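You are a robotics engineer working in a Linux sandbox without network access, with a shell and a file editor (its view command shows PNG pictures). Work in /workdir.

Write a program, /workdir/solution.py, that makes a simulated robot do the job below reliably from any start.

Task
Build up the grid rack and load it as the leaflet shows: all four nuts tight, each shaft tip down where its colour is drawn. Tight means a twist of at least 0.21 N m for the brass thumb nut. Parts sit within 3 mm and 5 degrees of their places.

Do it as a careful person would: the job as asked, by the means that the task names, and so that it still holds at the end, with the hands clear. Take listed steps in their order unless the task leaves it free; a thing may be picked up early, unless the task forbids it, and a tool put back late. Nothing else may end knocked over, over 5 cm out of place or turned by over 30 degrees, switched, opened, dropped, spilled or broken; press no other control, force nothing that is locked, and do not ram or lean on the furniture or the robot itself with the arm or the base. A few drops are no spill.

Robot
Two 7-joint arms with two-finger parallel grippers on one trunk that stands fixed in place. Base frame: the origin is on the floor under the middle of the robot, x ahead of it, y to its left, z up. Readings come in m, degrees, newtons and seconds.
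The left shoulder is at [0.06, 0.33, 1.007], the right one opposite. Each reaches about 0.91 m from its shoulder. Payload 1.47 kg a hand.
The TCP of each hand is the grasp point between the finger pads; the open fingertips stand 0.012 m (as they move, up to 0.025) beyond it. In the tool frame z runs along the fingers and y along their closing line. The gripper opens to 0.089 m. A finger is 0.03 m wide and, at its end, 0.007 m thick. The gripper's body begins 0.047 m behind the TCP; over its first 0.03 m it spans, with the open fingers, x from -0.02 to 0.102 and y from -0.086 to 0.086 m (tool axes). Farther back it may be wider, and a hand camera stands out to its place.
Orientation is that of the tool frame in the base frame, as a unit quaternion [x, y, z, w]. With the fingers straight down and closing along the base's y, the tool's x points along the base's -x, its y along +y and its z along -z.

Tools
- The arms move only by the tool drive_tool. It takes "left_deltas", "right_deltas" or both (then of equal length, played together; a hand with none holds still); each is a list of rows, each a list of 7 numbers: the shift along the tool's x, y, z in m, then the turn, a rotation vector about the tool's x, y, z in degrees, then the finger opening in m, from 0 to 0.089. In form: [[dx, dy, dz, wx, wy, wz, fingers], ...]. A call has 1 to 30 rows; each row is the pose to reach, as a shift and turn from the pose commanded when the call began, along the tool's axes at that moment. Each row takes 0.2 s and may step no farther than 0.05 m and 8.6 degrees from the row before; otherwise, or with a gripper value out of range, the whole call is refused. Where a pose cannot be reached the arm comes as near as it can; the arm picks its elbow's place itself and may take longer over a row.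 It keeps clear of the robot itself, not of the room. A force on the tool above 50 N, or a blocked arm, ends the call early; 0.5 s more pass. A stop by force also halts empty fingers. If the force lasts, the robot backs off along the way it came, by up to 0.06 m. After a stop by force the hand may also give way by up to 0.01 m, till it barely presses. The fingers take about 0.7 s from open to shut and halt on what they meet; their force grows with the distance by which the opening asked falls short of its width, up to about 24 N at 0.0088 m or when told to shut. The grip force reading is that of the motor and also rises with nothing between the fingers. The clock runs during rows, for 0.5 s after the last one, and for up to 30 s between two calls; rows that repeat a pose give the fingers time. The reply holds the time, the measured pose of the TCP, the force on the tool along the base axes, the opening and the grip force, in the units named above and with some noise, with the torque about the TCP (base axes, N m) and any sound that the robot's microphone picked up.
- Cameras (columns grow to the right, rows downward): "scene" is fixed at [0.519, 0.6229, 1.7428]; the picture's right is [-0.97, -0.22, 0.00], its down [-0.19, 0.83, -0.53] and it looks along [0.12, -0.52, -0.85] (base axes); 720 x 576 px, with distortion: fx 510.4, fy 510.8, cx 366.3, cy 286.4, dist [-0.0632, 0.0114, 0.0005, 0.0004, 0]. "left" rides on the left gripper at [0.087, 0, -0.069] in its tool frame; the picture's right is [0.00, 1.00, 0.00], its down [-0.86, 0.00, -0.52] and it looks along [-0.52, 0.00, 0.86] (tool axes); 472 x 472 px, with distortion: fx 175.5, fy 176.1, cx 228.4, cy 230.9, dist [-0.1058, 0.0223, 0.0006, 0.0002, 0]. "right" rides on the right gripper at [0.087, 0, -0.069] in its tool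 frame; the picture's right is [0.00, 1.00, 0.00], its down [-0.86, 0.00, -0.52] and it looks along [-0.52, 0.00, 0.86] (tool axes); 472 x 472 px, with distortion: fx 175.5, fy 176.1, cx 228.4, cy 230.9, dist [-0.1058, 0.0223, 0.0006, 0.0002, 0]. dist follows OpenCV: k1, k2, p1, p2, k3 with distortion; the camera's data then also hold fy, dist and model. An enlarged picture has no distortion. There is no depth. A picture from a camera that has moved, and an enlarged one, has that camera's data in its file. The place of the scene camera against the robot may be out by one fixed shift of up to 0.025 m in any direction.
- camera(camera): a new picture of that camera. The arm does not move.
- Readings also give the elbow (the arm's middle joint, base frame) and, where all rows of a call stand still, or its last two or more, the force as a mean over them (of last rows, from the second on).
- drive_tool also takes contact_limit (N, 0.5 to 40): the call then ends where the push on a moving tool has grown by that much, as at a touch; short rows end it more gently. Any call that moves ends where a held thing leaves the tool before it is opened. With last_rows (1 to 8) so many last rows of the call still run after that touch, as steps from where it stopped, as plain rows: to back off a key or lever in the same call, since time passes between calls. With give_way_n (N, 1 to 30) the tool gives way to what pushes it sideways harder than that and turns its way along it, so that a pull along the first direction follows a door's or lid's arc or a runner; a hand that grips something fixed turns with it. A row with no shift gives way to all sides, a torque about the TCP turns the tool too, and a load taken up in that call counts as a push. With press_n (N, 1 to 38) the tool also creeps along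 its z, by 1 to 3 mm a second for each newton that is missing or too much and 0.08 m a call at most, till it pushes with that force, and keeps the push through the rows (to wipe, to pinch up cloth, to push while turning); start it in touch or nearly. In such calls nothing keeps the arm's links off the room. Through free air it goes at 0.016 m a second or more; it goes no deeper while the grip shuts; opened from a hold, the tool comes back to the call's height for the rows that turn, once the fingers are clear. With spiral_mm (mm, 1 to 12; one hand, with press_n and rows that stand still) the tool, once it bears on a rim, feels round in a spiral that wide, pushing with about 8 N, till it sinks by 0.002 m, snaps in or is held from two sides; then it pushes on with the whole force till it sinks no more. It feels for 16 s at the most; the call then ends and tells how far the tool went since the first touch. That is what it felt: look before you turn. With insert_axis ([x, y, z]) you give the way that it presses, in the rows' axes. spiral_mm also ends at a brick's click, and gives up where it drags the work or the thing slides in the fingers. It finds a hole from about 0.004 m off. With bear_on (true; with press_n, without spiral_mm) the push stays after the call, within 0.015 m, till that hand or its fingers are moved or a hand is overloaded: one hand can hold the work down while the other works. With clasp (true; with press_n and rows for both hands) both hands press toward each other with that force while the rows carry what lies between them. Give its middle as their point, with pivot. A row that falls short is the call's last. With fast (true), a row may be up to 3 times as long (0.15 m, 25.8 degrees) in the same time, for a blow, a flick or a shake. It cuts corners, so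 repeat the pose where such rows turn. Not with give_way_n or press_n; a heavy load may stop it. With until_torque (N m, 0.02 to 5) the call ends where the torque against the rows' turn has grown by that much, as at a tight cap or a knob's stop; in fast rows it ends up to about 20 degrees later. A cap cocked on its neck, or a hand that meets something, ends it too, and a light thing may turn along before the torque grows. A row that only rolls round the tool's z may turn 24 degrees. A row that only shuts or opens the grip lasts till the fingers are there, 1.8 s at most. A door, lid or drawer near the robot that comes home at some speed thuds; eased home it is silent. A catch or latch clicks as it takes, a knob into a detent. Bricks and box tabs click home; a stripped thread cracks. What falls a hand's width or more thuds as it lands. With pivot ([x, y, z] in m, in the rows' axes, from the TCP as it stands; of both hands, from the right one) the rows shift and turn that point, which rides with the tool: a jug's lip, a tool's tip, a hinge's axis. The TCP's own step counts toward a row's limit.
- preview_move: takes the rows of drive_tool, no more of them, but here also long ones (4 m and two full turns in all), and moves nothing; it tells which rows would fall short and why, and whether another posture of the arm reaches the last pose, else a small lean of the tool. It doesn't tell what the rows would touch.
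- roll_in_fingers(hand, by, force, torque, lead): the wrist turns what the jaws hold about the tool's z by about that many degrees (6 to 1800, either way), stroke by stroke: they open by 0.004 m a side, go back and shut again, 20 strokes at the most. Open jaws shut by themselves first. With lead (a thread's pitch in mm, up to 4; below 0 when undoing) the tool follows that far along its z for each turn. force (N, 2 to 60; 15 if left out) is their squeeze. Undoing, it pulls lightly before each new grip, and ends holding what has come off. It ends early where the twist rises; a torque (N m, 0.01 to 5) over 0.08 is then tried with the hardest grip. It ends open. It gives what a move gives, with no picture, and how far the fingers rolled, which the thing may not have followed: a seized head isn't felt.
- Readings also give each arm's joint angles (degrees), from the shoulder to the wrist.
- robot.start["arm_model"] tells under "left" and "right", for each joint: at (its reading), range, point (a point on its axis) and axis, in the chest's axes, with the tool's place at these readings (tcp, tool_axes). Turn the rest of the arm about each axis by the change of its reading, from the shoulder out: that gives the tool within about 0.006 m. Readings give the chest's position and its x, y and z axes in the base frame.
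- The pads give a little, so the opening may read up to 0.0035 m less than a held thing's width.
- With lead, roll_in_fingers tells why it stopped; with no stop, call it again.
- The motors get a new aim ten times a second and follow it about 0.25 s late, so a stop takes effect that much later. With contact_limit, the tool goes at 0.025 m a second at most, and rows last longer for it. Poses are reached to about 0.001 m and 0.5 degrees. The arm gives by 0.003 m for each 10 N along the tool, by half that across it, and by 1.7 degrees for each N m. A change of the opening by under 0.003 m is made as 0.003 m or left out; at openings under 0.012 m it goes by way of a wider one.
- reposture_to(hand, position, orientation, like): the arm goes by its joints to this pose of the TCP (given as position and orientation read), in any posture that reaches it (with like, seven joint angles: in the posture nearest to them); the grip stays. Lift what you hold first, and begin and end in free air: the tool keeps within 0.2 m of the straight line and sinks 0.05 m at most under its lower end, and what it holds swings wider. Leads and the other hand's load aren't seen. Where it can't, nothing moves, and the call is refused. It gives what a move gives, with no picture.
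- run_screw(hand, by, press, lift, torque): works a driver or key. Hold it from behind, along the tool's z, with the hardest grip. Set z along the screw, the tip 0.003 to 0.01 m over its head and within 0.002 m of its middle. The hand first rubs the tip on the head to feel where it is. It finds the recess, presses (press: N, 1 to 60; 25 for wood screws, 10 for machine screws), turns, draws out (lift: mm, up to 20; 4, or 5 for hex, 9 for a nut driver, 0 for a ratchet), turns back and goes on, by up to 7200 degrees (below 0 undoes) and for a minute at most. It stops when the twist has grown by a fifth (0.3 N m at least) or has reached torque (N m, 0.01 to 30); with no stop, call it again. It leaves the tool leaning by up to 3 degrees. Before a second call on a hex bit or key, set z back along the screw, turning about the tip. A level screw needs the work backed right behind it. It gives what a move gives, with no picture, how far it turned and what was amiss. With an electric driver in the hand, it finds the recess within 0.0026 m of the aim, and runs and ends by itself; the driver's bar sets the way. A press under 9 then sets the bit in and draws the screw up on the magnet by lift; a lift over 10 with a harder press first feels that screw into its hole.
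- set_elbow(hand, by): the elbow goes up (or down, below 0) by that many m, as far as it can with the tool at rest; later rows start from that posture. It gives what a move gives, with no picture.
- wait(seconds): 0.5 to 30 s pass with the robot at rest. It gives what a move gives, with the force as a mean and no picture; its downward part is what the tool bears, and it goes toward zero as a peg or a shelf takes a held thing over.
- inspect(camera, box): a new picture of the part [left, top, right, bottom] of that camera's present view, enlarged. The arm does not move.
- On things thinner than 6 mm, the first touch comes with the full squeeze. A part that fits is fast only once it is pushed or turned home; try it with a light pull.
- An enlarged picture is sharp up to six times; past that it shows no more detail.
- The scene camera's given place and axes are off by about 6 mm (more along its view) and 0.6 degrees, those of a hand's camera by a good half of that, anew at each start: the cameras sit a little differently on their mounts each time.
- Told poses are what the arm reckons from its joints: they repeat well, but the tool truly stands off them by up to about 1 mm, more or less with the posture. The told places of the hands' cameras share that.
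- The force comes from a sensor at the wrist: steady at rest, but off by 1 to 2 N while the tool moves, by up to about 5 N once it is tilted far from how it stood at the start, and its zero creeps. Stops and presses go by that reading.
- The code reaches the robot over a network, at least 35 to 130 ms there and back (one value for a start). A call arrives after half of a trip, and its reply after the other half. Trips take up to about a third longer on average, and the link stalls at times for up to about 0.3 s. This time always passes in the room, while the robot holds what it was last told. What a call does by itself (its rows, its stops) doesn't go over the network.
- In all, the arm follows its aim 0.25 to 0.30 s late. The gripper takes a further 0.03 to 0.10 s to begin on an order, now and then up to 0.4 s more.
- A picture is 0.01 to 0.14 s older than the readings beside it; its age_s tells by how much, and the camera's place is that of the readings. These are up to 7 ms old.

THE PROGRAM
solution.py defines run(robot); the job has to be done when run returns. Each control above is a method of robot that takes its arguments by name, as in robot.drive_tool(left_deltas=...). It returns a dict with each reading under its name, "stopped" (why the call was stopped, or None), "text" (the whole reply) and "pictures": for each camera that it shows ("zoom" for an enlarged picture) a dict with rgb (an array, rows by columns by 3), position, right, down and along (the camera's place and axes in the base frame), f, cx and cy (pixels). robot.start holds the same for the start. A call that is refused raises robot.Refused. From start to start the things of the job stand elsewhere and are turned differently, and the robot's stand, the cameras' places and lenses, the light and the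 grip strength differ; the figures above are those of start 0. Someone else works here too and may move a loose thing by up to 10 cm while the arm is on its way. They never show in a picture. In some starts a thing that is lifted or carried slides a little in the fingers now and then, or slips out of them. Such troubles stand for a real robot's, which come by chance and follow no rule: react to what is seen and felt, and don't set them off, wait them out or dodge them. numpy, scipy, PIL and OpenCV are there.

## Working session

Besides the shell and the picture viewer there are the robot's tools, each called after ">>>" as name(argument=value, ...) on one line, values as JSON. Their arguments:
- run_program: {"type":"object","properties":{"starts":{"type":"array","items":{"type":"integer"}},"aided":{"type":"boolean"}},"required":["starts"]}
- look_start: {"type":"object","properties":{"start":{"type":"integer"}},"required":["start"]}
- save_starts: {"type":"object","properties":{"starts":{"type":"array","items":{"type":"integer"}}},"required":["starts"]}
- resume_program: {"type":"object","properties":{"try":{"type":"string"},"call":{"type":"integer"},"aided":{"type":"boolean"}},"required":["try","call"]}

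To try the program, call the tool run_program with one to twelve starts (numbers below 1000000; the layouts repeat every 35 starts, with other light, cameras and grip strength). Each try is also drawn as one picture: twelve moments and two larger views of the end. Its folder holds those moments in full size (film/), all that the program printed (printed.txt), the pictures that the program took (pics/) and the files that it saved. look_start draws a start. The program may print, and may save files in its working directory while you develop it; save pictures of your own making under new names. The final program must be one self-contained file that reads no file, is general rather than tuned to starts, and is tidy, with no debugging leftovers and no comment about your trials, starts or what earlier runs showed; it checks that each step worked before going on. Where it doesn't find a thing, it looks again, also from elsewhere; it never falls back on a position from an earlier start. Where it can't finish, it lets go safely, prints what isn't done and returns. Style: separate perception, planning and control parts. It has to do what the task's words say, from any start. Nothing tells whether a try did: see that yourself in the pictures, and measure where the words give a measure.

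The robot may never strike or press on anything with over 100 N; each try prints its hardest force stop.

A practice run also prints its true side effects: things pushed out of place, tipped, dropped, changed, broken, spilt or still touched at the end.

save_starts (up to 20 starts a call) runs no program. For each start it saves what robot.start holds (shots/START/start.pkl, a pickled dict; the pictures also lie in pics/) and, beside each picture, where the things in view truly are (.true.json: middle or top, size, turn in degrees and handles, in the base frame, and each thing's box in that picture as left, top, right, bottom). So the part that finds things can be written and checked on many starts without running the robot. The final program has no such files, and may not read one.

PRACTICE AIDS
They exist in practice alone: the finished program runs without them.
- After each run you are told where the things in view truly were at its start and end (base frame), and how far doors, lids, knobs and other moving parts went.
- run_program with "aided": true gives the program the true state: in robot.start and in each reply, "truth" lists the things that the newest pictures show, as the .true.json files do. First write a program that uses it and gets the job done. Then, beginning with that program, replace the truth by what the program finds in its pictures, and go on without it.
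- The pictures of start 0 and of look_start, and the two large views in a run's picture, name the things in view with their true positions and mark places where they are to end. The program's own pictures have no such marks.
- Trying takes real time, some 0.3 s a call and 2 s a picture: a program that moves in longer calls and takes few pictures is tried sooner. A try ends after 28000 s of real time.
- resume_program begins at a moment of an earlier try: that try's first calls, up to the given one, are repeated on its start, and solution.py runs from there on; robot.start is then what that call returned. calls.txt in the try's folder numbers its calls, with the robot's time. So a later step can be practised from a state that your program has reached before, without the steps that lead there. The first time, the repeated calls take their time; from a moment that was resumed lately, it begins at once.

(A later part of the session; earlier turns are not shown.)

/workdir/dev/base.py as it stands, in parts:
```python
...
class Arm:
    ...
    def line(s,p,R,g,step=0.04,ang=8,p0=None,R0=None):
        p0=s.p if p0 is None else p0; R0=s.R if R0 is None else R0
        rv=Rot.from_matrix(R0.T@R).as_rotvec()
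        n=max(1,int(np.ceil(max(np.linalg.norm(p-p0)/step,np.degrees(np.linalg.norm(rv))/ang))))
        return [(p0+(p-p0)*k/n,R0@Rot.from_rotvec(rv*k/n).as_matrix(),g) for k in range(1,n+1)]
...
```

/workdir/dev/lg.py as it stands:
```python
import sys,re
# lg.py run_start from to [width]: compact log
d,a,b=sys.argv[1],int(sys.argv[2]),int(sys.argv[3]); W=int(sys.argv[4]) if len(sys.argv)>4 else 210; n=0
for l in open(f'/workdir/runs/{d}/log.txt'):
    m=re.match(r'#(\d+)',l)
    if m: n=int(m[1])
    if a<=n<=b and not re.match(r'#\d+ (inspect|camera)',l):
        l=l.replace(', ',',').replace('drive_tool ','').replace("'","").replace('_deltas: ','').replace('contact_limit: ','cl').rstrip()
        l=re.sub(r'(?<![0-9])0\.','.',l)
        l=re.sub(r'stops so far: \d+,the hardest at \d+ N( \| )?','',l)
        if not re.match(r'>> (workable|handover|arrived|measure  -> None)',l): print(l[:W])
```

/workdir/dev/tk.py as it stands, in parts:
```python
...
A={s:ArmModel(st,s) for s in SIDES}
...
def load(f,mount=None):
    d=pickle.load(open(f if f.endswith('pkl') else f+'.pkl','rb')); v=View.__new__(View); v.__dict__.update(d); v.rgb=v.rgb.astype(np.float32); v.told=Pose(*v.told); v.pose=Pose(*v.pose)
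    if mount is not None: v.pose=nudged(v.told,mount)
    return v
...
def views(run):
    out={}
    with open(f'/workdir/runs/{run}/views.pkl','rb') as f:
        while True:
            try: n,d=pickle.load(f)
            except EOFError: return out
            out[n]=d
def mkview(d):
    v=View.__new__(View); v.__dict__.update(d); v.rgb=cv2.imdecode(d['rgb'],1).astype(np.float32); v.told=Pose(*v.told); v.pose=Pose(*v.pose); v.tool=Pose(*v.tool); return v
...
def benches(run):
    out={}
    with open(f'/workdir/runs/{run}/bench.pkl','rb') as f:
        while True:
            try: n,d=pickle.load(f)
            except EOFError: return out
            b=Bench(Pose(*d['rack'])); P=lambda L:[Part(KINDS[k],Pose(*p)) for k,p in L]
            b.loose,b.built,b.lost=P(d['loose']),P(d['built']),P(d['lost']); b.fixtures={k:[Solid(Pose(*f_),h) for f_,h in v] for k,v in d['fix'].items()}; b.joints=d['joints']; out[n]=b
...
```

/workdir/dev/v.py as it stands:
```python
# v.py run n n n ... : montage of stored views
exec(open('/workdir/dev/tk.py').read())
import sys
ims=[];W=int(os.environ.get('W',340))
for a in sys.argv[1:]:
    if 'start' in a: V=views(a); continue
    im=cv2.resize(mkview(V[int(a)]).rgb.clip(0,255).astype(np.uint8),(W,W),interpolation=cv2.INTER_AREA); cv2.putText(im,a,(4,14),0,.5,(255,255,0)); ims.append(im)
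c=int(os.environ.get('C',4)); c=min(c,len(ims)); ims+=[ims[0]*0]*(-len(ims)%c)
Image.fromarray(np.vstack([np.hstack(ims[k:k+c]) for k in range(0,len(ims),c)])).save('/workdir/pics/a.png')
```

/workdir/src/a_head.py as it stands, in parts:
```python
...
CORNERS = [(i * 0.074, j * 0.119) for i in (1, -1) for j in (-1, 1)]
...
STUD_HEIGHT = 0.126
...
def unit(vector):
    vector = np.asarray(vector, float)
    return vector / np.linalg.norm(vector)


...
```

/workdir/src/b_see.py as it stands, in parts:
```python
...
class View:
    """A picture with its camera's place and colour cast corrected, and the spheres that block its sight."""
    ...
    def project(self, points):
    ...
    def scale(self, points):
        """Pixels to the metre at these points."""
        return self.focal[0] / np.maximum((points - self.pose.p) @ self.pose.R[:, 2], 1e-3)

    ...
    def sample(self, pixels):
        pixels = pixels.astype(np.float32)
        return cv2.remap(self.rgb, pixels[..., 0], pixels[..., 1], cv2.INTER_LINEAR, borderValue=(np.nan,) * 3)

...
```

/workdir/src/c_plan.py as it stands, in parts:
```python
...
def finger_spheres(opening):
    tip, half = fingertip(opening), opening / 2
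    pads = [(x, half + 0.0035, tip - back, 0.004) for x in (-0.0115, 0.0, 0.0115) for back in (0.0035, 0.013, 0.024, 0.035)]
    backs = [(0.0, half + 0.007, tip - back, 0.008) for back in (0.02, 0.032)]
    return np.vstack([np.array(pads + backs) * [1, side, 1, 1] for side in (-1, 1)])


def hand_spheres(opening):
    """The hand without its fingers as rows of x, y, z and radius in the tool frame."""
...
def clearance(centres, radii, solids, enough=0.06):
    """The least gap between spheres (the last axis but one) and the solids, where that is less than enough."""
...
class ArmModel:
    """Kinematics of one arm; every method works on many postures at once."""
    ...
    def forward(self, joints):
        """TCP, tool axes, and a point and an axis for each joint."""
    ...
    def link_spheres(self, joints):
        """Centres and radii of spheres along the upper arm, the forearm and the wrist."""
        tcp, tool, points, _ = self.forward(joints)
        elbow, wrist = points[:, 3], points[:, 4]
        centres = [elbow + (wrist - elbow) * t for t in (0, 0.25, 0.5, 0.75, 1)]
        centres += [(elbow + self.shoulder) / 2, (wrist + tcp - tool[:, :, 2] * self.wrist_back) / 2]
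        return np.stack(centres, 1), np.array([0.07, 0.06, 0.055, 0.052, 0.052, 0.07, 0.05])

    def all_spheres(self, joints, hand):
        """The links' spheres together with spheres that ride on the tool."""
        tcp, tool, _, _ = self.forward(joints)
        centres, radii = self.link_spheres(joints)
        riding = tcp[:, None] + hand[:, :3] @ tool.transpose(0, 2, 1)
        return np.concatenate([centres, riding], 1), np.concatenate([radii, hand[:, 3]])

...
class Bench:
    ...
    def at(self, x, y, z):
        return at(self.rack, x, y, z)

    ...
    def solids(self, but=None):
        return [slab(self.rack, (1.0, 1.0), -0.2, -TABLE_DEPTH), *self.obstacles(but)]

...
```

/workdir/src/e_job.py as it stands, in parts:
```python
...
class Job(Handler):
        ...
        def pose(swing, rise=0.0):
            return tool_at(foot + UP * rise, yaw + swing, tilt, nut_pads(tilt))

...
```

```bash
cd /workdir; python3 - <<'E'
exec(open('/workdir/dev/tk.py').read())
ims=[]
for r,n in(('027_start0',668),('027_start12',1010)):
    ims.append(cv2.resize(mkview(views(r)[n]).rgb.clip(0,255).astype(np.uint8),(420,420),interpolation=cv2.INTER_AREA))
f=np.array(Image.open('runs/027_start18/film/08_105s.png').convert('RGB')); print(f.shape)
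ims.append(cv2.resize(f,(int(420*f.shape[1]/f.shape[0]),420),interpolation=cv2.INTER_AREA))
Image.fromarray(np.hstack(ims)).save('pics/a.png')
b=list(benches('027_start18').values())[0]
q=np.array([[-10,63,25,61,54,53,-79.]]); m=A['left']; t,R,_,_=m.forward(q); print(t,R[0])
sp=np.vstack([hand_spheres(.085),finger_spheres(.085)]); c,r=m.all_spheres(q,sp)
for k in np.argsort([clearance(c[0,k][None],r[k],b.solids()) for k in range(len(r))])[:6]: print(k,c[0,k],r[k],clearance(c[0,k][None],r[k],b.solids()), sp[k-7] if k>6 else '')
E
python3 dev/lg.py 027_start0 644 655 170 | grep -v "^   T"
```

```text
(400, 640, 3)
[[0.7978 0.1154 0.8666]] [[ 0.5746 -0.7836  0.2362]
 [-0.2221 -0.4271 -0.8765]
 [ 0.7877  0.4512 -0.4195]]
11 [0.7815 0.1759 0.8956] 0.023 0.00285177746417015 [ 0.     0.    -0.069  0.023]
31 [0.7745 0.1562 0.9091] 0.012 0.00539987038334588 [ 0.011  0.02  -0.059  0.012]
21 [0.8059 0.1733 0.891 ] 0.012 0.011013929421899854 [ 0.011 -0.02  -0.059  0.012]
19 [0.7932 0.1781 0.8737] 0.012 0.013262189020574276 [-0.011 -0.02  -0.059  0.012]
33 [0.7565 0.1754 0.9137] 0.027 0.015889415024735554 [ 0.     0.028 -0.082  0.027]
29 [0.7619 0.1611 0.8918] 0.012 0.01852162550046666 [-0.011  0.02  -0.059  0.012]
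#644 t1582 {left18,cl4.0} p[.7994,-.0172,1.0588] q[31,41,-9,68,11,21,-6] F[-.1,.2,-5.6] T[.03,.0,.05] w.0429 g23.6 stopped in row 8 (left hand): CONTACT
#645 t1584 {left5} p[.8002,-.0166,1.0657] q[31,41,-9,67,10,23,-6] F[-.2,.5,-8.6] T[-.03,-.02,.01] w.0429 g23.2
#646 t1586 {left10} p[.7268,.0177,1.0667] q[33,22,-8,95,10,13,-8] F[-.2,.3,-8.8] T[-.01,-.03,.03] w.0429 g23.4
#647 t1588 {left4} p[.7274,.0175,1.0675] q[34,22,-10,95,9,12,-7] F[-.2,.3,-8.8] T[-.01,-.03,.03] w.0429 g23.4
#648 t1590 {left18,cl4.0} p[.7277,.0177,1.0588] q[34,23,-9,96,9,11,-7] F[-.6,.5,-5.5] T[.04,.02,.05] w.0429 g23.2 stopped in row 8 (left hand): CONTACT
#649 t1592 {left5} p[.7274,.0182,1.0658] q[33,22,-8,95,10,13,-8] F[-.2,.6,-9.2] T[-.05,-.07,.01] w.0429 g23.6
#650 t1594 {left12} p[.818,-.025,1.0681] q[30,46,-8,57,9,27,-5] F[-.1,.7,-8.6] T[-.03,-.01,.0] w.0429 g23.5
#651 t1596 {left4} p[.8177,-.0253,1.0668] q[30,46,-8,57,9,27,-5] F[-.3,.2,-8.8] T[.01,-.04,.06] w.0429 g23.6
#652 t1600 {left17,cl4.0} p[.818,-.0248,1.0331] q[30,47,-8,61,9,22,-5] F[-.1,.5,-8.8] T[-.03,-.03,.02] w.0429 g23.6
#653 t1602 {left8} p[.7643,.0013,1.0337] q[32,32,-8,86,9,12,-6] F[1.2,.8,-8.1] T[.04,-.2,.07] w.0429 g23.7
#654 t1604 {left4} p[.7637,.0009,1.0331] q[31,32,-7,86,10,12,-7] F[1.5,1.3,-8.2] T[.12,-.25,.12] w.0429 g23.3
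#655 t1605 {left23,cl5.0} p[.7629,.0014,1.0249] q[31,33,-6,87,10,11,-8] F[1.2,2.1,-5.3] T[.15,-.16,.09] w.0429 g23.1 stopped in row 4 (left hand): CONTACT
```

View /workdir/pics/a.png

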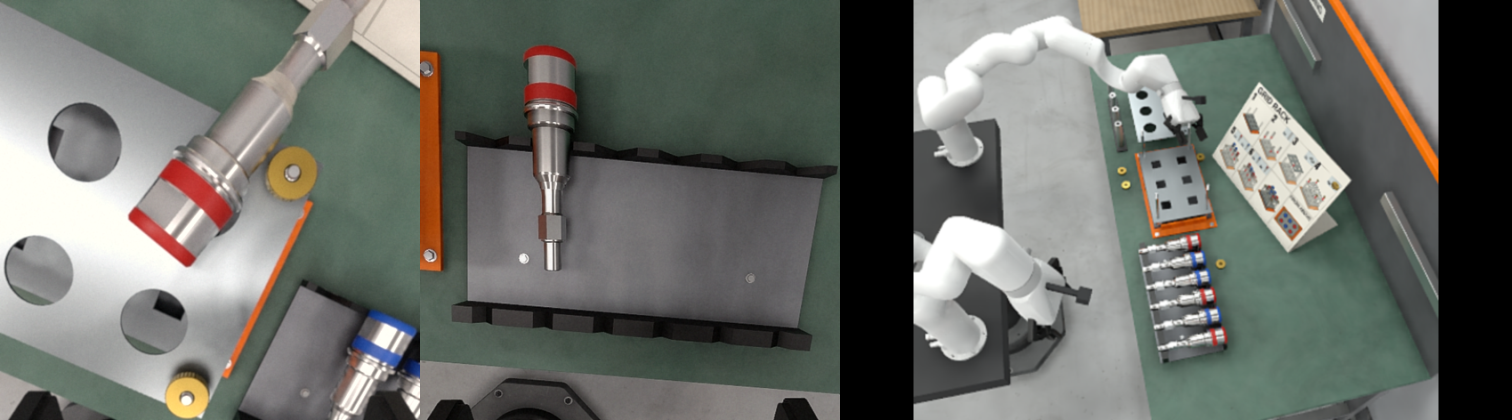

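```bash
cd /workdir; python3 dev/lg.py 027_start0 618 643 150 | grep -v "^>> find_top" | sed 's/q\[[^]]*\]//' | tail -32; python3 dev/lg.py 027_start8 505 545 150 | grep "cl\|T \|>>\|!!" | sed 's/q\[[^]]*\]//' | head -30
```

```text
#618 t1532 {right4} p[.7229,-.1161,.933]  F[.2,1.4,-8.6] T[-.05,.09,-.03] w.0316 g24.1
#619 t1537 {left23} p[.7229,-.1163,1.0417]  F[-.2,1.0,.2] T[-.06,-.04,.0] w.0558 g.1
   T ded shaft [.723,-.117,.916] yaw 75.0 tilt 2 [.825,1.007]
#621 t1540 {left6,cl5.0} p[.7219,-.121,1.0163]  F[.0,1.3,.2] T[-.09,-.02,-.03] w.0558 g.0
   T ded shaft [.723,-.117,.916] yaw 75.0 tilt 2 [.825,1.006]
#623 t1542 {left6,cl5.0} p[.7217,-.1207,.99]  F[.1,1.0,.4] T[-.04,.01,-.02] w.0558 g.1
   T ded shaft [.723,-.117,.916] yaw 75.0 tilt 2 [.825,1.006]
#625 t1543 {left1} p[.723,-.1198,.9903]  F[2.2,2.2,.7] T[.03,-.15,.06] w.0433 g23.7
#626 t1545 {right1} p[.7224,-.1164,.9322]  F[.3,1.3,.3] T[-.05,.09,-.01] w.0605 g.0
#627 t1548 {right7} p[.6915,-.2326,.9295]  F[.0,1.3,.5] T[-.08,.09,-.05] w.0605 g.0
== present [Hand function]
#628 t1555 {left28} p[.7629,-.0001,1.0661]  F[-.3,.9,-8.9] T[-.08,-.05,-.03] w.0429 g23.2
   T ded shaft [.762,.001,.991] yaw 101.0 tilt 1 [.901,1.082]
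>> find_end_on  -> red s[762.0,-1.7,989.0] ax[-.003,.001,1.0] .0s
== insert_shaft [P([763.5,.6,1067.1] z[.695,-.321,-.643]) P([763.5,.6,924.1] z[.695,-.321,-.643])]
#630 t1557 {left4} p[.7634,.0004,1.0672]  F[-.4,.8,-9.2] T[-.08,-.1,-.01] w.0429 g23.5
#631 t1559 {left18,cl4.0} p[.7623,.001,1.0517]  F[-.2,.3,-8.7] T[-.01,-.02,.04] w.0429 g23.3 stopped in row 9 (left hand): CONT
#632 t1561 {left7} p[.7636,.001,1.0668]  F[.0,.3,-9.2] T[-.04,-.06,.02] w.0429 g23.7
#633 t1563 {left5} p[.781,-.0075,1.0682]  F[-.2,.3,-8.8] T[-.01,-.02,.03] w.0429 g23.3
#634 t1564 {left4} p[.7819,-.0087,1.0668]  F[-.3,1.0,-9.0] T[-.09,-.06,-.03] w.0429 g23.7
#635 t1565 {left4} p[.7816,-.0076,1.0673]  F[-.3,.3,-9.2] T[-.02,-.08,.04] w.0429 g23.5
#636 t1568 {left18,cl4.0} p[.7811,-.0079,1.0583]  F[-.2,.5,-5.7] T[-.07,-.04,.02] w.0429 g23.1 stopped in row 9 (left hand): CO
#637 t1569 {left5} p[.7816,-.0078,1.0661]  F[-.6,.6,-9.0] T[-.05,-.1,.02] w.0429 g24.0
#638 t1571 {left7} p[.7447,.0089,1.0667]  F[.0,.2,-9.0] T[.0,-.04,.04] w.0429 g24.1
#639 t1573 {left4} p[.7458,.0086,1.0677]  F[.1,.3,-9.0] T[-.02,-.03,.02] w.0429 g23.1
#640 t1574 {left4} p[.7453,.0093,1.0674]  F[-.1,.2,-8.6] T[.01,-.01,.05] w.0429 g23.6
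#641 t1576 {left18,cl4.0} p[.7457,.0091,1.0586]  F[-.6,.6,-6.0] T[.03,-.12,.06] w.0429 g23.5 stopped in row 8 (left hand): CONT
#642 t1578 {left5} p[.746,.0095,1.0658]  F[-.1,.4,-8.5] T[.0,.0,.02] w.0429 g23.2
#643 t1580 {left8} p[.7991,-.0165,1.0672]  F[-.2,.6,-9.1] T[-.05,-.06,.0] w.0429 g23.0
#505 t1389 {left23,cl5.0} p[.7589,-.0978,1.0295]  F[.7,.6,-5.0] T[-.17,-.03,-.09] w.0428 g27.1 stopped in row 4 (left hand): C
#507 t1396 {left16,cl5.0} p[.7593,-.0991,.9578]  F[-.2,1.2,-9.0] T[-.11,-.05,-.09] w.0428 g27.4
#510 t1402 {left18,cl5.0} p[.7588,-.0978,.9342]  F[.0,.5,-5.6] T[-.08,-.08,-.08] w.0428 g27.5 stopped in row 16 (left hand): CON
#515 t1413 {left18,cl5.0} p[.7604,-.0995,.9343]  F[1.1,1.2,-5.4] T[-.1,-.04,-.06] w.0428 g27.5 stopped in row 16 (left hand): CO
#520 t1423 {left17,cl5.0} p[.7577,-.0978,.935]  F[1.8,.8,-5.4] T[-.16,-.08,-.06] w.0428 g28.2 stopped in row 15 (left hand): CON
#525 t1434 {left18,cl5.0} p[.7618,-.0978,.9345]  F[2.5,-.1,-7.1] T[-.12,-.17,-.06] w.0428 g27.2 stopped in row 16 (left hand): 
#530 t1444 {left18,cl5.0} p[.7587,-.0957,.9351]  F[.6,-.2,-5.7] T[-.16,-.08,-.08] w.0428 g27.3 stopped in row 15 (left hand): CO
#533 t1452 {left18,cl5.0} p[.7576,-.0995,.9351]  F[2.4,.0,-6.0] T[-.01,-.16,-.04] w.0428 g26.7 stopped in row 16 (left hand): CO
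#536 t1459 {left18,cl5.0} p[.7584,-.1002,.9354]  F[.1,.8,-6.1] T[-.03,-.05,-.05] w.0428 g27.4 stopped in row 15 (left hand): CON
!! insert_shaft the red shaft did not go in
   T ded shaft [.767,-.102,.983] yaw 98.0 tilt 6 [.89,1.076]
>> find_end_on  -> red s[760.8,-97.9,981.3] ax[-.003,-.004,1.0] .1s
   T ded shaft [.767,-.104,.994] yaw 98.0 tilt 6 [.901,1.086]
>> find_end_on  -> red s[761.2,-100.2,991.9] ax[.001,.002,1.0] .1s
```

```bash
cd /workdir; python3 dev/lg.py 027_start8 492 556 135 | sed 's/q\[[^]]*\]//; s/ w\.04.*//' | grep -v "^#5[12][0-9]\|^#53[0-5]\|find_top" | head -48
```

```text
#492 t1360 {right7} p[.6495,-.3352,.934]  F[3.6,-.6,-2.1] T[.34,-.07,.54] w.0604 g.0
== present [Hand function]
#493 t1368 {left30} p[.7596,-.0996,1.0668]  F[-.4,.8,-9.4] T[-.12,-.15,-.05]
#494 t1369 {left1} p[.7597,-.0995,1.0668]  F[.0,1.2,-9.2] T[-.15,-.08,-.11]
   T ded shaft [.753,-.096,.99] yaw 96.0 tilt 7 [.897,1.083]
>> find_end_on  -> red s[761.6,-101.0,989.3] ax[.005,-.001,1.0] .1s
== insert_shaft [P([759.1,-98.2,1068.7] z[.653,-.402,-.642]) P([759.1,-98.2,925.7] z[.653,-.402,-.642])]
#496 t1371 {left4} p[.7591,-.0975,1.0694]  F[-.1,.9,-9.3] T[-.12,-.12,-.07]
#497 t1372 {left4} p[.7587,-.099,1.0685]  F[.3,1.2,-9.4] T[-.14,-.09,-.13]
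#498 t1374 {left4} p[.7593,-.0975,1.0686]  F[.0,.9,-9.3] T[-.13,-.11,-.08]
#499 t1376 {left17,cl4.0} p[.7592,-.0982,1.056]  F[1.1,1.0,-5.8] T[-.08,-.15,-.1]
#500 t1378 {left6} p[.759,-.0984,1.0677]  F[.2,.8,-9.0] T[-.1,-.04,-.08]
#501 t1380 {left5} p[.7761,-.109,1.0689]  F[.4,.9,-9.2] T[-.12,-.05,-.09]
#502 t1382 {left4} p[.7762,-.1088,1.0687]  F[-.2,1.2,-9.1] T[-.14,-.1,-.09]
#503 t1386 {left17,cl4.0} p[.777,-.1079,1.0343]  F[.3,1.0,-9.5] T[-.13,-.09,-.11]
#504 t1387 {left5} p[.7593,-.0978,1.0345]  F[-.2,1.0,-9.3] T[-.12,-.12,-.08]
#505 t1389 {left23,cl5.0} p[.7589,-.0978,1.0295]  F[.7,.6,-5.0] T[-.17,-.03,-.09]
#506 t1392 {left12} p[.7591,-.0977,1.0333]  F[-.2,1.3,-9.0] T[-.13,-.05,-.11]
#507 t1396 {left16,cl5.0} p[.7593,-.0991,.9578]  F[-.2,1.2,-9.0] T[-.11,-.05,-.09]
#508 t1397 {left4} p[.7592,-.0993,.9579]  F[.0,.9,-9.2] T[-.1,-.06,-.08]
#509 t1399 {left4} p[.759,-.098,.9577]  F[-.2,1.1,-9.0] T[-.11,-.06,-.09]
#536 t1459 {left18,cl5.0} p[.7584,-.1002,.9354]  F[.1,.8,-6.1] T[-.03,-.05,-.05]
#537 t1461 {left8} p[.7587,-.1001,.9571]  F[.0,1.1,-9.5] T[-.15,-.07,-.1]
!! insert_shaft the red shaft did not go in
#538 t1464 {right9} p[.6497,-.3353,.9944]  F[3.5,-.4,-2.0] T[.32,-.06,.53] w.0604 g.1
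== install [red shaft [.0413 -.0792 .158] method]
== present [Hand function]
#539 t1469 {left17} p[.7584,-.0981,1.0747]  F[-.8,1.1,-6.7] T[.0,.05,-.08]
#540 t1470 {left4} p[.7597,-.0982,1.0632]  F[-.1,.9,-9.2] T[-.08,-.01,-.06]
#541 t1472 {left4} p[.7591,-.098,1.068]  F[.0,1.1,-9.1] T[-.08,.0,-.09]
   T ded shaft [.767,-.102,.983] yaw 98.0 tilt 6 [.89,1.076]
>> find_end_on  -> red s[760.8,-97.9,981.3] ax[-.003,-.004,1.0] .1s
#543 t1474 {left6} p[.7599,-.0997,1.0787]  F[.2,.8,-9.2] T[-.06,.0,-.07]
   T ded shaft [.767,-.104,.994] yaw 98.0 tilt 6 [.901,1.086]
>> find_end_on  -> red s[761.2,-100.2,991.9] ax[.001,.002,1.0] .1s
== insert_shaft [P([760.0,-99.4,1078.0] z[.653,-.402,-.642]) P([760.0,-99.4,935.0] z[.653,-.402,-.642])]
#545 t1476 {left4} p[.7602,-.0993,1.078]  F[.3,.9,-9.3] T[-.07,.02,-.09]
#546 t1478 {left18,cl4.0} p[.7599,-.0988,1.0639]  F[.1,1.2,-6.5] T[-.12,-.08,-.1]
#547 t1480 {left6} p[.7596,-.0994,1.0766]  F[.0,1.1,-9.4] T[-.1,-.03,-.09]
#548 t1482 {left5} p[.7769,-.11,1.0779]  F[-.1,1.7,-9.1] T[.08,.05,-.07]
#549 t1484 {left17,cl4.0} p[.7765,-.1097,1.0654]  F[1.0,1.2,-5.7] T[.01,-.13,-.06]
#550 t1486 {left6} p[.777,-.1093,1.0764]  F[-.3,1.6,-9.4] T[.02,.01,-.06]
#551 t1488 {left7} p[.7428,-.0896,1.0786]  F[.0,.8,-9.0] T[-.05,.0,-.05]
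#552 t1490 {left4} p[.7435,-.0887,1.0776]  F[-.2,.5,-8.6] T[-.01,.03,-.02]
#553 t1491 {left4} p[.743,-.0887,1.0784]  F[.0,.9,-9.2] T[-.08,-.02,-.07]
#554 t1496 {left18,cl4.0} p[.7426,-.0894,1.044]  F[.3,.9,-8.9] T[-.06,.04,-.09]
#555 t1497 {left5} p[.7598,-.0996,1.044]  F[-.2,.7,-9.0] T[-.03,-.01,-.04]
#556 t1499 {left4} p[.7597,-.0996,1.0436]  F[.0,1.0,-9.0] T[-.05,-.01,-.08]
```

```bash
cd /workdir; python3 - <<'E'
exec(open('/workdir/dev/tk.py').read())
v=mkview(views('027_start0')[668]); ax=unit([-.962,.261,.082]); cap=np.array([.8133,-.0084,.9055])+ax*.09
side=unit(np.cross(ax,v.pose.p-cap+ax*.09))
d=np.arange(-.01,.19,.0002); s=np.arange(-.03,.0301,.0002)
pts=cap-ax*d[None,:,None]+side*s[:,None,None]
im=np.nan_to_num(v.sample(v.project(pts))).clip(0,255).astype(np.uint8).copy()
for k in range(0,190,10):
    x=int((k/1000+.01)/.0002); im[::8,x]=(255,255,0); cv2.putText(im,str(k),(x,10),0,.35,(255,255,0))
for k in (-20,-10,0,10,20): im[int((k/1000+.03)/.0002),::8]=(255,255,0)
v=mkview(views('027_start12')[1010]); ax=unit([.997,.062,-.037]); cap=np.array([.7238,-.2006,.775])+ax*.09
side=unit(np.cross(ax,v.pose.p-cap+ax*.09)); pts=cap-ax*d[None,:,None]+side*s[:,None,None]
im2=np.nan_to_num(v.sample(v.project(pts))).clip(0,255).astype(np.uint8).copy()
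for k in range(0,190,10): im2[::8,int((k/1000+.01)/.0002)]=(255,255,0)
for k in (-20,-10,0,10,20): im2[int((k/1000+.03)/.0002),::8]=(255,255,0)
Image.fromarray(np.vstack([im,im2])).save('pics/a.png')
E
```

```text
(no output)
```

View /workdir/pics/a.png

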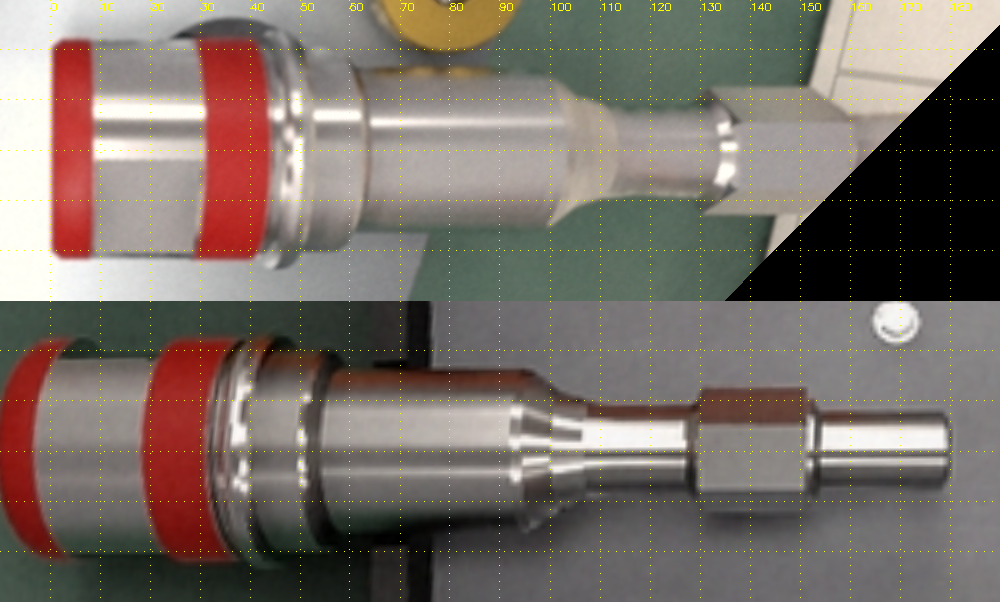

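```bash
cd /workdir; f(){ python3 dev/lg.py $1 $2 $3 128 | sed 's/q\[[^]]*\]//; s/ T\[[^]]*\]//' | grep "$4"; }; echo s0; f 027_start0 150 232 "T \|>> [flm]\|!!" | head -14;  f 027_start0 150 175 "cl" | head -3; echo s19; f 027_start19 128 146 "T \|>> [flm]\|!!\|cl"; f 027_start19 48 54 "T \|>> [r]\|!!\|cl"; echo s12; f 027_start12 252 290 "T \|>> find_[he]\|!!"|head -20
```

```text
s0
!! install the spacer did not go in
>> measure  -> space[572.1,86.7,793.5] ax[-.001,-.008,1.0] 4.0s
!! present a part had slid too far in the fingers
#150 t277 {left8,cl4.0} p[.6455,.2074,.9976]  F[-.5,.3,1.8] w.0222 g23.7 stopped in row
#155 t283 {left8,cl4.0} p[.6459,.2042,.9978]  F[.2,.7,1.8] w.0226 g23.1 stopped in row 3
#160 t290 {left8,cl4.0} p[.6488,.2051,.9977]  F[-.7,.2,1.8] w.0222 g24.0 stopped in r
s19
#129 t267 {left8,cl4.0} p[.7948,.1963,.9991]  F[.2,.8,-1.0] w.0228 g28.0 hardest press of b
#132 t271 {left7,cl4.0} p[.7973,.1952,1.001]  F[.1,.7,.8] w.0228 g27.5 hardest press of ba
#136 t278 {left7,cl4.0} p[.7935,.1969,.9874]  F[1.0,.6,-.9] w.0228 g28.1 hardest press of b
#137 t283 {left24,cl7.0} p[.7936,.1969,.8724]  F[3.0,.2,2.2] w.0228 g28.4 hardest pre
   T ll spacer [.793,.199,.834] yaw -100.0 tilt 0 [.78,.887]
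>> find_top [spacer [794.2,197.2,885.7]] -> [793.5,198.2,891.1] .0s
!! install the spacer does not sit in its place
   T ll spacer [.793,.199,.834] yaw -100.0 tilt 0 [.78,.887]
>> find_top [spacer [794.2,197.2,885.7]] -> [793.5,198.3,889.2] .0s
   T thumb nut [.863,.101,.747] yaw -137.0 tilt 0 [.74,.755]
>> refit [nut[861.7,98.6,747.2] ax[.0,.0,1.0]] -> nut[862.5,100.0,747.2] ax[.0,.0,1.0] .0s
#51 t96 {left9,cl4.0} p[.8613,.096,.8111]  F[.0,.5,.5] w.0368 g.0 the left forearm lean
!! pick the fingers missed the nut
s12
   T ll spacer [.578,.173,.793] yaw -74.0 tilt 0 [.74,.846]
   T ll spacer [.601,.205,.978] yaw -74.0 tilt 17 [.923,1.034]
>> find_end_on  -> None .1s
   T ll spacer [.602,.21,.978] yaw -73.0 tilt 17 [.922,1.033]
>> find_held  -> space[619.9,204.3,973.2] ax[-.068,.015,.998] 6.3s
   T ll spacer [.597,.209,.982] yaw -74.0 tilt 21 [.926,1.037]
>> find_end_on  -> None .1s
   T ll spacer [.597,.211,.982] yaw -73.0 tilt 21 [.927,1.038]
>> find_held  -> space[619.2,205.0,977.8] ax[-.063,.009,.998] 6.6s
   T ll spacer [.593,.21,.981] yaw -74.0 tilt 25 [.926,1.036]
>> find_end_on  -> None .1s
   T ll spacer [.593,.21,.981] yaw -74.0 tilt 25 [.926,1.036]
>> find_held  -> space[607.5,205.7,974.4] ax[.133,-.03,.991] 5.0s
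!! present the spacer keeps sliding in the fingers
   T ll spacer [.601,.209,.98] yaw -73.0 tilt 17 [.925,1.036]
>> find_end_on  -> None .1s
   T ll spacer [.601,.209,.98] yaw -73.0 tilt 17 [.925,1.036]
>> find_held  -> space[608.9,206.1,976.5] ax[.125,-.024,.992] 5.7s
   T ll spacer [.606,.208,.978] yaw -72.0 tilt 10 [.923,1.033]
>> find_end_on  -> None .1s
```

```bash
cd /workdir; grep -h "lean" runs/027_start*/log.txt | cut -c1-20,140-420 | head; grep "^#51 " runs/027_start19/log.txt | cut -c1-160;  f(){ python3 dev/lg.py $1 $2 $3 128 | sed 's/q\[[^]]*\]//; s/ T\[[^]]*\]//' | grep "$4"; }; f 027_start0 130 149 "T \|>> [flm]\|!!\|cl"; f 027_start0 218 222 "T \|>> [flm]\|!!\|cl"; f 027_start19 120 128 "T \|>> [flm]\|!!"; grep "inspect" runs/027_start12/log.txt | awk -F'[# ]' '$2>255 && $2<290{printf "%s ",$2}'; grep "inspect" runs/027_start0/log.txt | awk -F'[# ]' '$2>130 && $2<223{printf "%s ",$2}'
```

```text
#51 t96 drive_tool {7, 0.04, -0.05] w0.0368 g0.0 the left forearm leant on something, up to 47 N | hardest press of base, trunk or arm so far: 43 N | stops so far: 1 | stopped in row 7 (left hand): the arm was blocked (forearm on something outside); the commanded pose is now the measured one
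#52 t97 drive_tool {8 g0.1 the left forearm leant on something, up to 5 N | hardest press of base, trunk or arm so far: 43 N | stops so far: 1
#53 t98 drive_tool {368 g0.0 the left forearm leant on something, up to 10 N | hardest press of base, trunk or arm so far: 43 N | stops so far: 1
#64 t123 drive_tool 0.05, 0.03, -0.03] w0.0364 g0.0 the left forearm leant on something, up to 33 N | hardest press of base, trunk or arm so far: 43 N | stops so far: 1
#65 t124 drive_tool 64 g0.1 the left forearm leant on something, up to 33 N | hardest press of base, trunk or arm so far: 43 N | stops so far: 1
#66 t126 drive_tool 64 g0.0 the left forearm leant on something, up to 32 N | hardest press of base, trunk or arm so far: 43 N | stops so far: 1
#51 t96 drive_tool {'left_deltas': 9, 'contact_limit': 4.0} p[0.8613, 0.096, 0.8111] q[30, 69, -22, 57, 30, 17, -7] F[0.0, 0.5, 0.5] T[-0.07, 0.04, -0.05] w0.03
#130 t250 {left9,cl4.0} p[.6472,.2071,.9995]  F[.5,-.1,1.2] w.0226 g23.8 stopped in row 
#135 t257 {left9,cl4.0} p[.6485,.2069,.9981]  F[-.3,.6,-.9] w.0226 g24.3 stopped in r
#140 t263 {left8,cl4.0} p[.645,.2065,.998]  F[.3,.4,.8] w.0226 g23.8 stopped in row 3 (l
#145 t270 {left8,cl4.0} p[.648,.2088,.9978]  F[-.6,-.5,2.3] w.0222 g24.1 stopped in row
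!! install the spacer did not go in
#220 t376 {left10,cl3.0} p[.5763,.0847,.8287]  F[.1,.7,.7] w.0222 g24.2 stopped in
   T ll spacer [.765,.204,.975] yaw -100.0 tilt 0 [.921,1.028]
>> find_end_on  -> space[765.1,203.4,976.2] ax[.008,.002,1.0] .0s
>> locate [[794.2,197.2,905.7]] -> [795.2,197.8,905.7] .0s
256 262 263 265 266 268 269 271 272 274 275 277 278 286 288 
```

```bash
cd /workdir; f(){ python3 dev/lg.py $1 $2 $3 128 | sed 's/q\[[^]]*\]//; s/ T\[[^]]*\]//' | grep "$4"; }; f 027_start0 112 129 "T \|>> [flm]\|!!"; grep "^#64 \|^#65 " runs/027_start19/log.txt | cut -c1-130; grep -h ">> find_end_on  -> space" runs/027_start*/log.txt | sed 's/.*ax//' | cut -d' ' -f1 | tr '\n' ' '; python3 - <<'E'
exec(open('/workdir/dev/tk.py').read())
b=list(benches('027_start19').values())[0]; m=A['left']
for q in ([30,69,-22,57,30,17,-7.],):
    q=np.array([q]); t,R,P,_=m.forward(q); c,r=m.link_spheres(q); print(t,P[0,3:7])
    print([round(float(clearance(c[0,k][None],r[k],b.solids()))*1e3) for k in range(len(r))])
    e,w=P[0,3],P[0,4]
    for s in CORNERS:
        p=b.at(*s,STUD_HEIGHT); u=(p-e)@(w-e)/((w-e)@(w-e)); print(s,'share',round(u,2),'dist',np.linalg.norm(p-e-u*(w-e)).round(3),'len',np.linalg.norm(w-e).round(3), 'tool',((p-t[0])@R[0]).round(3))
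E
```

```text
   T ll spacer [.582,.487,.799] yaw -90.0 tilt 0 [.746,.852]
   T ll spacer [.615,.202,.977] yaw -123.0 tilt 0 [.924,1.031]
>> find_end_on  -> space[616.0,200.6,977.4] ax[.001,-.006,1.0] .1s
   T ll spacer [.615,.206,.976] yaw -123.0 tilt 0 [.923,1.03]
>> find_end_on  -> space[615.8,204.2,976.7] ax[-.004,-.001,1.0] .1s
>> locate [[645.3,197.9,905.0]] -> [646.7,199.5,905.0] .0s
#64 t123 drive_tool {'left_deltas': 10, 'contact_limit': 4.0} p[0.8633, 0.0961, 0.7919] q[29, 73, -23, 51, 19, 20, 9] F[-0.1, 0.2,
#65 t124 drive_tool {'left_deltas': 1} p[0.8634, 0.0961, 0.792] q[29, 73, -23, 51, 19, 20, 9] F[-0.2, 0.2, 0.5] T[-0.04, 0.01, -0.
[0.001,-0.008,1.0] [0.003,0.001,1.0] [0.003,-0.007,1.0] [0.001,-0.006,1.0] [-0.004,-0.001,1.0] [0.001,-0.006,1.0] [-0.003,0.005,1.0] [-0.001,0.0,1.0] [-0.005,-0.009,1.0] [0.003,-0.006,1.0] [0.001,-0.001,1.0] [0.003,-0.001,1.0] [-0.003,-0.009,1.0] [0.001,-0.004,1.0] [0.001,-0.006,1.0] [-0.002,-0.005,1.0] [0.008,0.001,1.0] [-0.005,-0.014,1.0] [0.002,-0.004,1.0] [0.003,0.003,1.0] [0.008,0.002,1.0] [0.011,0.001,1.0] [-0.001,0.004,1.0] [-0.002,-0.0,1.0] [-0.004,-0.004,1.0] [-0.005,-0.004,1.0] [0.002,-0.002,1.0] [-0.001,-0.002,1.0] [0.005,-0.005,1.0] [0.003,0.001,1.0] [-0.003,-0.007,1.0] [0.007,0.001,1.0] [0.003,0.001,1.0] [0.007,0.003,1.0] [0.002,0.009,1.0] [0.002,-0.002,1.0] [0.001,-0.003,1.0] [-0.0,-0.001,1.0] [0.0,-0.001,1.0] [0.007,-0.005,1.0] [[0.8585 0.0915 0.8081]] [[0.3217 0.2016 1.0667]
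 [0.6415 0.1229 0.9447]
 [0.6415 0.1229 0.9447]
 [0.7618 0.1099 0.9211]]
[60, 60, 60, 60, 29, 60, 49]
(0.074, -0.119) share 1.53 dist 0.126 len 0.351 tool [ 0.033  0.142 -0.1  ]
(0.074, 0.119) share 1.39 dist 0.109 len 0.351 tool [ 0.002 -0.092 -0.128]
(-0.074, -0.119) share 1.15 dist 0.159 len 0.351 tool [-0.077  0.168 -0.196]
(-0.074, 0.119) share 1.0 dist 0.085 len 0.351 tool [-0.108 -0.066 -0.224]
```

```bash
cd /workdir; python3 - <<'E'
exec(open('/workdir/dev/tk.py').read())
b=list(benches('027_start19').values())[0]; m=A['left']
for q in ([30,69,-22,57,30,17,-7.],[29,73,-23,51,19,20,9.]):
    t,R,P,X=m.forward(np.array([q])); w=P[0,4]; a5,a6=X[0,4],X[0,5]; F=np.array([a5,a6,np.cross(a5,a6)])
    print('stud',F@(b.at(-.074,.119,STUD_HEIGHT)-w),'elbow',F@(P[0,3]-w),'j7',F@(P[0,6]-w))
ims=[]
for n in (0,1,2,3,4,5,6,7):
    s=pickle.load(open(f'/workdir/shots/{n}/start.pkl','rb')); v=View(s['pictures']['scene'])
    side='left' if v.pose.p[1]>0 else 'right'
    m=ArmModel(s,side); q=np.array([s[side+'_joint angles']],float); t,R,P,X=m.forward(q); c,r=m.link_spheres(q)
    k=3; im=cv2.resize(v.rgb.astype(np.uint8),None,fx=k,fy=k,interpolation=cv2.INTER_CUBIC)
    px=lambda p: tuple(int(x) for x in (v.project(p)+.5)*k)
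    for cc,rr in zip(c[0],r): cv2.circle(im,px(cc),int(rr*v.scale(cc)*k),(0,160,0),1)
    w=P[0,4]; cv2.line(im,px(w),px(w+X[0,5]*.1),(255,0,0),2); cv2.line(im,px(w),px(w-X[0,4]*.1),(0,0,255),2)
    x,y=px((w*2+P[0,3])/3); im=cv2.copyMakeBorder(im,400,400,400,400,0)[y+400-330:y+400+330,x+400-330:x+400+330]
    print(n,side,(unit(w-v.pose.p)@np.array([X[0,4],X[0,5],np.cross(X[0,4],X[0,5])]).T).round(2)); ims.append(cv2.resize(im,(330,330),interpolation=cv2.INTER_AREA))
Image.fromarray(np.vstack([np.hstack(ims[:4]),np.hstack(ims[4:])])).save('pics/a.png')
E
```

```text
stud [-0.0154  0.0785  0.0287] elbow [0.3425 0.0388 0.0671] j7 [-0.1149 -0.     -0.0444]
stud [-0.002   0.0693  0.0417] elbow [0.3425 0.0253 0.0733] j7 [-0.1171 -0.     -0.0383]
0 left [-0.23 -0.68  0.7 ]
1 left [-0.22 -0.94  0.25]
2 right [ 0.3   0.65 -0.7 ]
3 right [-0.07  0.25 -0.97]
4 left [-0.38 -0.39  0.84]
5 right [ 0.34  0.87 -0.36]Traceback (most recent call last):
  File "<stdin>", line 16, in <module>
cv2.error: OpenCV(4.12.0) /io/opencv/modules/imgproc/src/resize.cpp:4208: error: (-215:Assertion failed) !ssize.empty() in function 'resize'
```

View /workdir/pics/a.png

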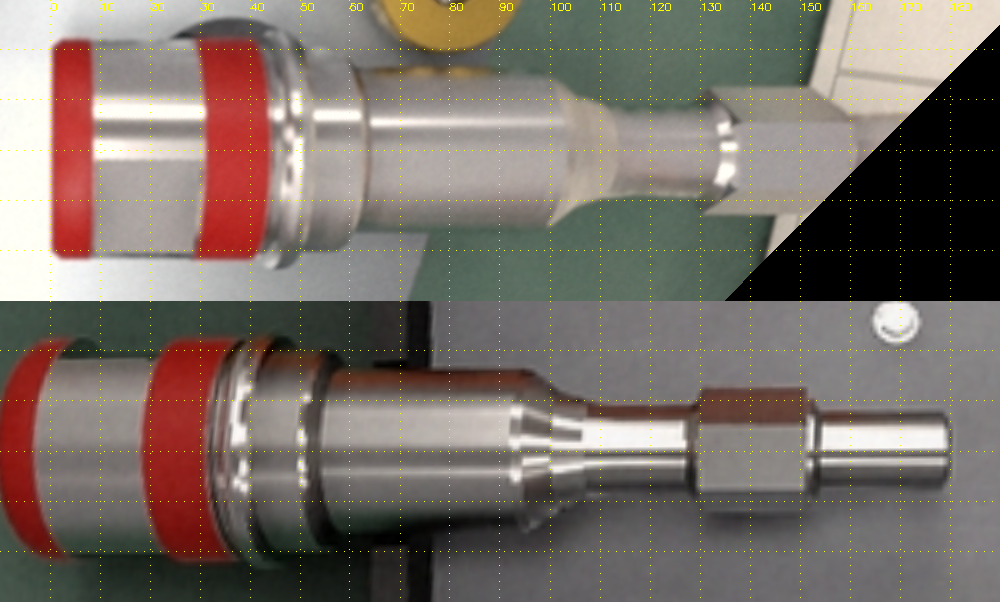

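```bash
cd /workdir; cat > dev/t5.py <<'E'
exec(open('/workdir/dev/tk.py').read())
ims=[]
for n in (0,1,2,3,4,5):
    s=pickle.load(open(f'/workdir/shots/{n}/start.pkl','rb')); v=View(s['pictures']['scene'])
    side='left' if v.pose.p[1]>0 else 'right'
    m=ArmModel(s,side); q=np.array([s[side+'_joint angles']],float); t,R,P,X=m.forward(q); c,r=m.link_spheres(q)
    k=2; im=cv2.resize(v.rgb.astype(np.uint8),None,fx=k,fy=k,interpolation=cv2.INTER_CUBIC)
    px=lambda p: tuple(int(x) for x in (v.project(p)+.5)*k)
    for cc,rr in zip(c[0],r): cv2.circle(im,px(cc),int(rr*v.scale(cc)*k),(0,160,0),1)
    w=P[0,4]; cv2.line(im,px(w),px(w+X[0,5]*.1),(255,0,0),2); cv2.line(im,px(w),px(w+X[0,4]*.3),(0,0,255),2)
    x,y=px((w*2+P[0,3])/3); im=cv2.copyMakeBorder(im,900,900,900,900,0)[y+900-300:y+900+300,x+900-300:x+900+300]
    ims.append(cv2.resize(im,(380,380),interpolation=cv2.INTER_AREA))
Image.fromarray(np.vstack([np.hstack(ims[:3]),np.hstack(ims[3:])])).save('pics/a.png')
E
python3 dev/t5.py
```

```text
(no output)
```

View /workdir/pics/a.png

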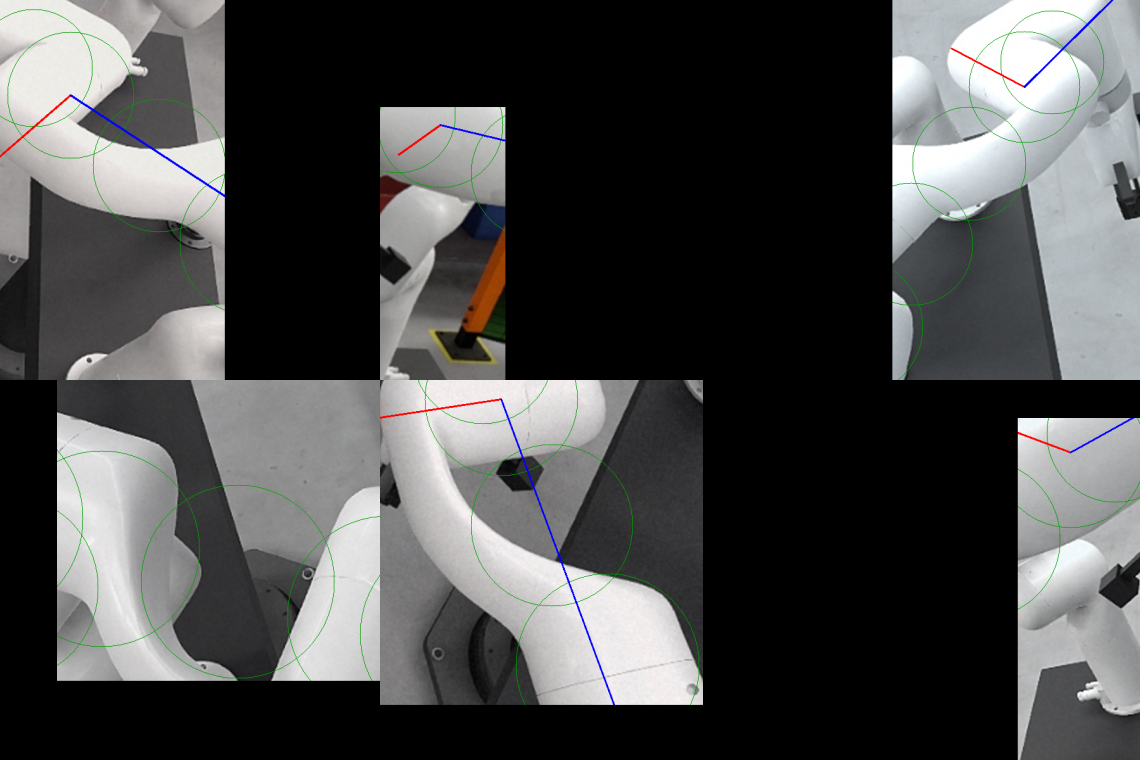

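```bash
cd /workdir; python3 dev/lg.py 027_start0 113 130 150 | cut -c1-150| grep -v "^   T"; W=300 python3 dev/v.py 027_start0 121 123 027_start12 263 269
```

```text
>> refit [space[582.3,487.0,798.0] ax[.0,.0,1.0]] -> space[583.0,486.6,798.0] ax[.0,.0,1.0] .0s
#114 t223 {left4} p[.5831,.4871,.8822] q[15,17,-33,147,-5,-33,14] F[-.1,-.3,.8] T[.01,.07,.05] w.0449 g.1
#115 t225 {left10,cl4.0} p[.5829,.4864,.8373] q[13,27,-32,145,-9,-41,20] F[.2,-.4,.5] T[.02,.07,.07] w.0449 g.1
#116 t226 {left1} p[.5828,.4869,.8374] q[13,27,-32,145,-8,-41,20] F[-.2,.5,.9] T[.1,.06,.08] w.0226 g24.2
#117 t229 {left9} p[.5829,.4868,.8791] q[16,18,-35,147,-8,-34,16] F[.0,-.3,-.4] T[.01,.06,.05] w.0226 g24.2
== present [Hand partial]
#118 t235 {left30} p[.6102,.217,.9709] q[38,1,-26,143,2,-16,0] F[.0,.2,-.8] T[.01,.02,.0] w.0226 g24.1
#119 t238 {left8} p[.6163,.2068,1.0139] q[10,-3,6,139,21,-7,-18] F[1.3,1.3,-.8] T[-.03,.15,-.08] w.0226 g23.5
>> find_end_on  -> space[616.0,200.6,977.4] ax[.001,-.006,1.0] .1s
#121 t240 {left6} p[.6156,.2108,1.0104] q[22,-3,-5,138,27,-8,-24] F[.2,2.3,-1.2] T[-.15,.02,-.14] w.0226 g24.4
>> find_end_on  -> space[615.8,204.2,976.7] ax[-.004,-.001,1.0] .1s
>> locate [[645.3,197.9,905.0]] -> [646.7,199.5,905.0] .0s
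#124 t242 {left6} p[.6472,.2021,1.0103] q[46,5,-25,126,66,-4,-59] F[.8,-1.1,2.5] T[.14,.29,.12] w.0226 g24.6
#125 t243 {left4} p[.6467,.2084,1.0008] q[46,6,-27,127,63,-4,-56] F[-.3,.4,-.6] T[.0,.0,-.01] w.0226 g23.7
#126 t245 {left4} p[.646,.2057,1.0047] q[48,5,-27,127,62,-5,-54] F[.0,.3,-.4] T[.01,.05,-.01] w.0226 g24.1
#127 t246 {left4} p[.6469,.2055,.9995] q[41,6,-20,124,79,-5,-72] F[-.1,-.6,4.9] T[-.08,.08,.01] w.0226 g24.0
#128 t247 {left4} p[.6469,.2056,.9995] q[41,6,-20,124,78,-5,-70] F[.0,-.4,7.9] T[-.1,.12,-.01] w.0226 g24.0
#129 t249 {left4} p[.6471,.2057,.9995] q[43,6,-22,125,72,-5,-65] F[.0,-1.0,8.8] T[-.17,.09,-.02] w.0226 g24.0
#130 t250 {left9,cl4.0} p[.6472,.2071,.9995] q[45,6,-25,126,66,-5,-58] F[.5,-.1,1.2] T[.04,.06,.03] w.0226 g23.8 stopped in row 2 (left hand): CONTACTTraceback (most recent call last):
  File "/workdir/dev/v.py", line 7, in <module>
    im=cv2.resize(mkview(V[int(a)]).rgb.clip(0,255).astype(np.uint8),(W,W),interpolation=cv2.INTER_AREA); cv2.putText(im,a,(4,14),0,.5,(255,255,0)); ims.append(im)
                         ~^^^^^^^^
KeyError: 121
```

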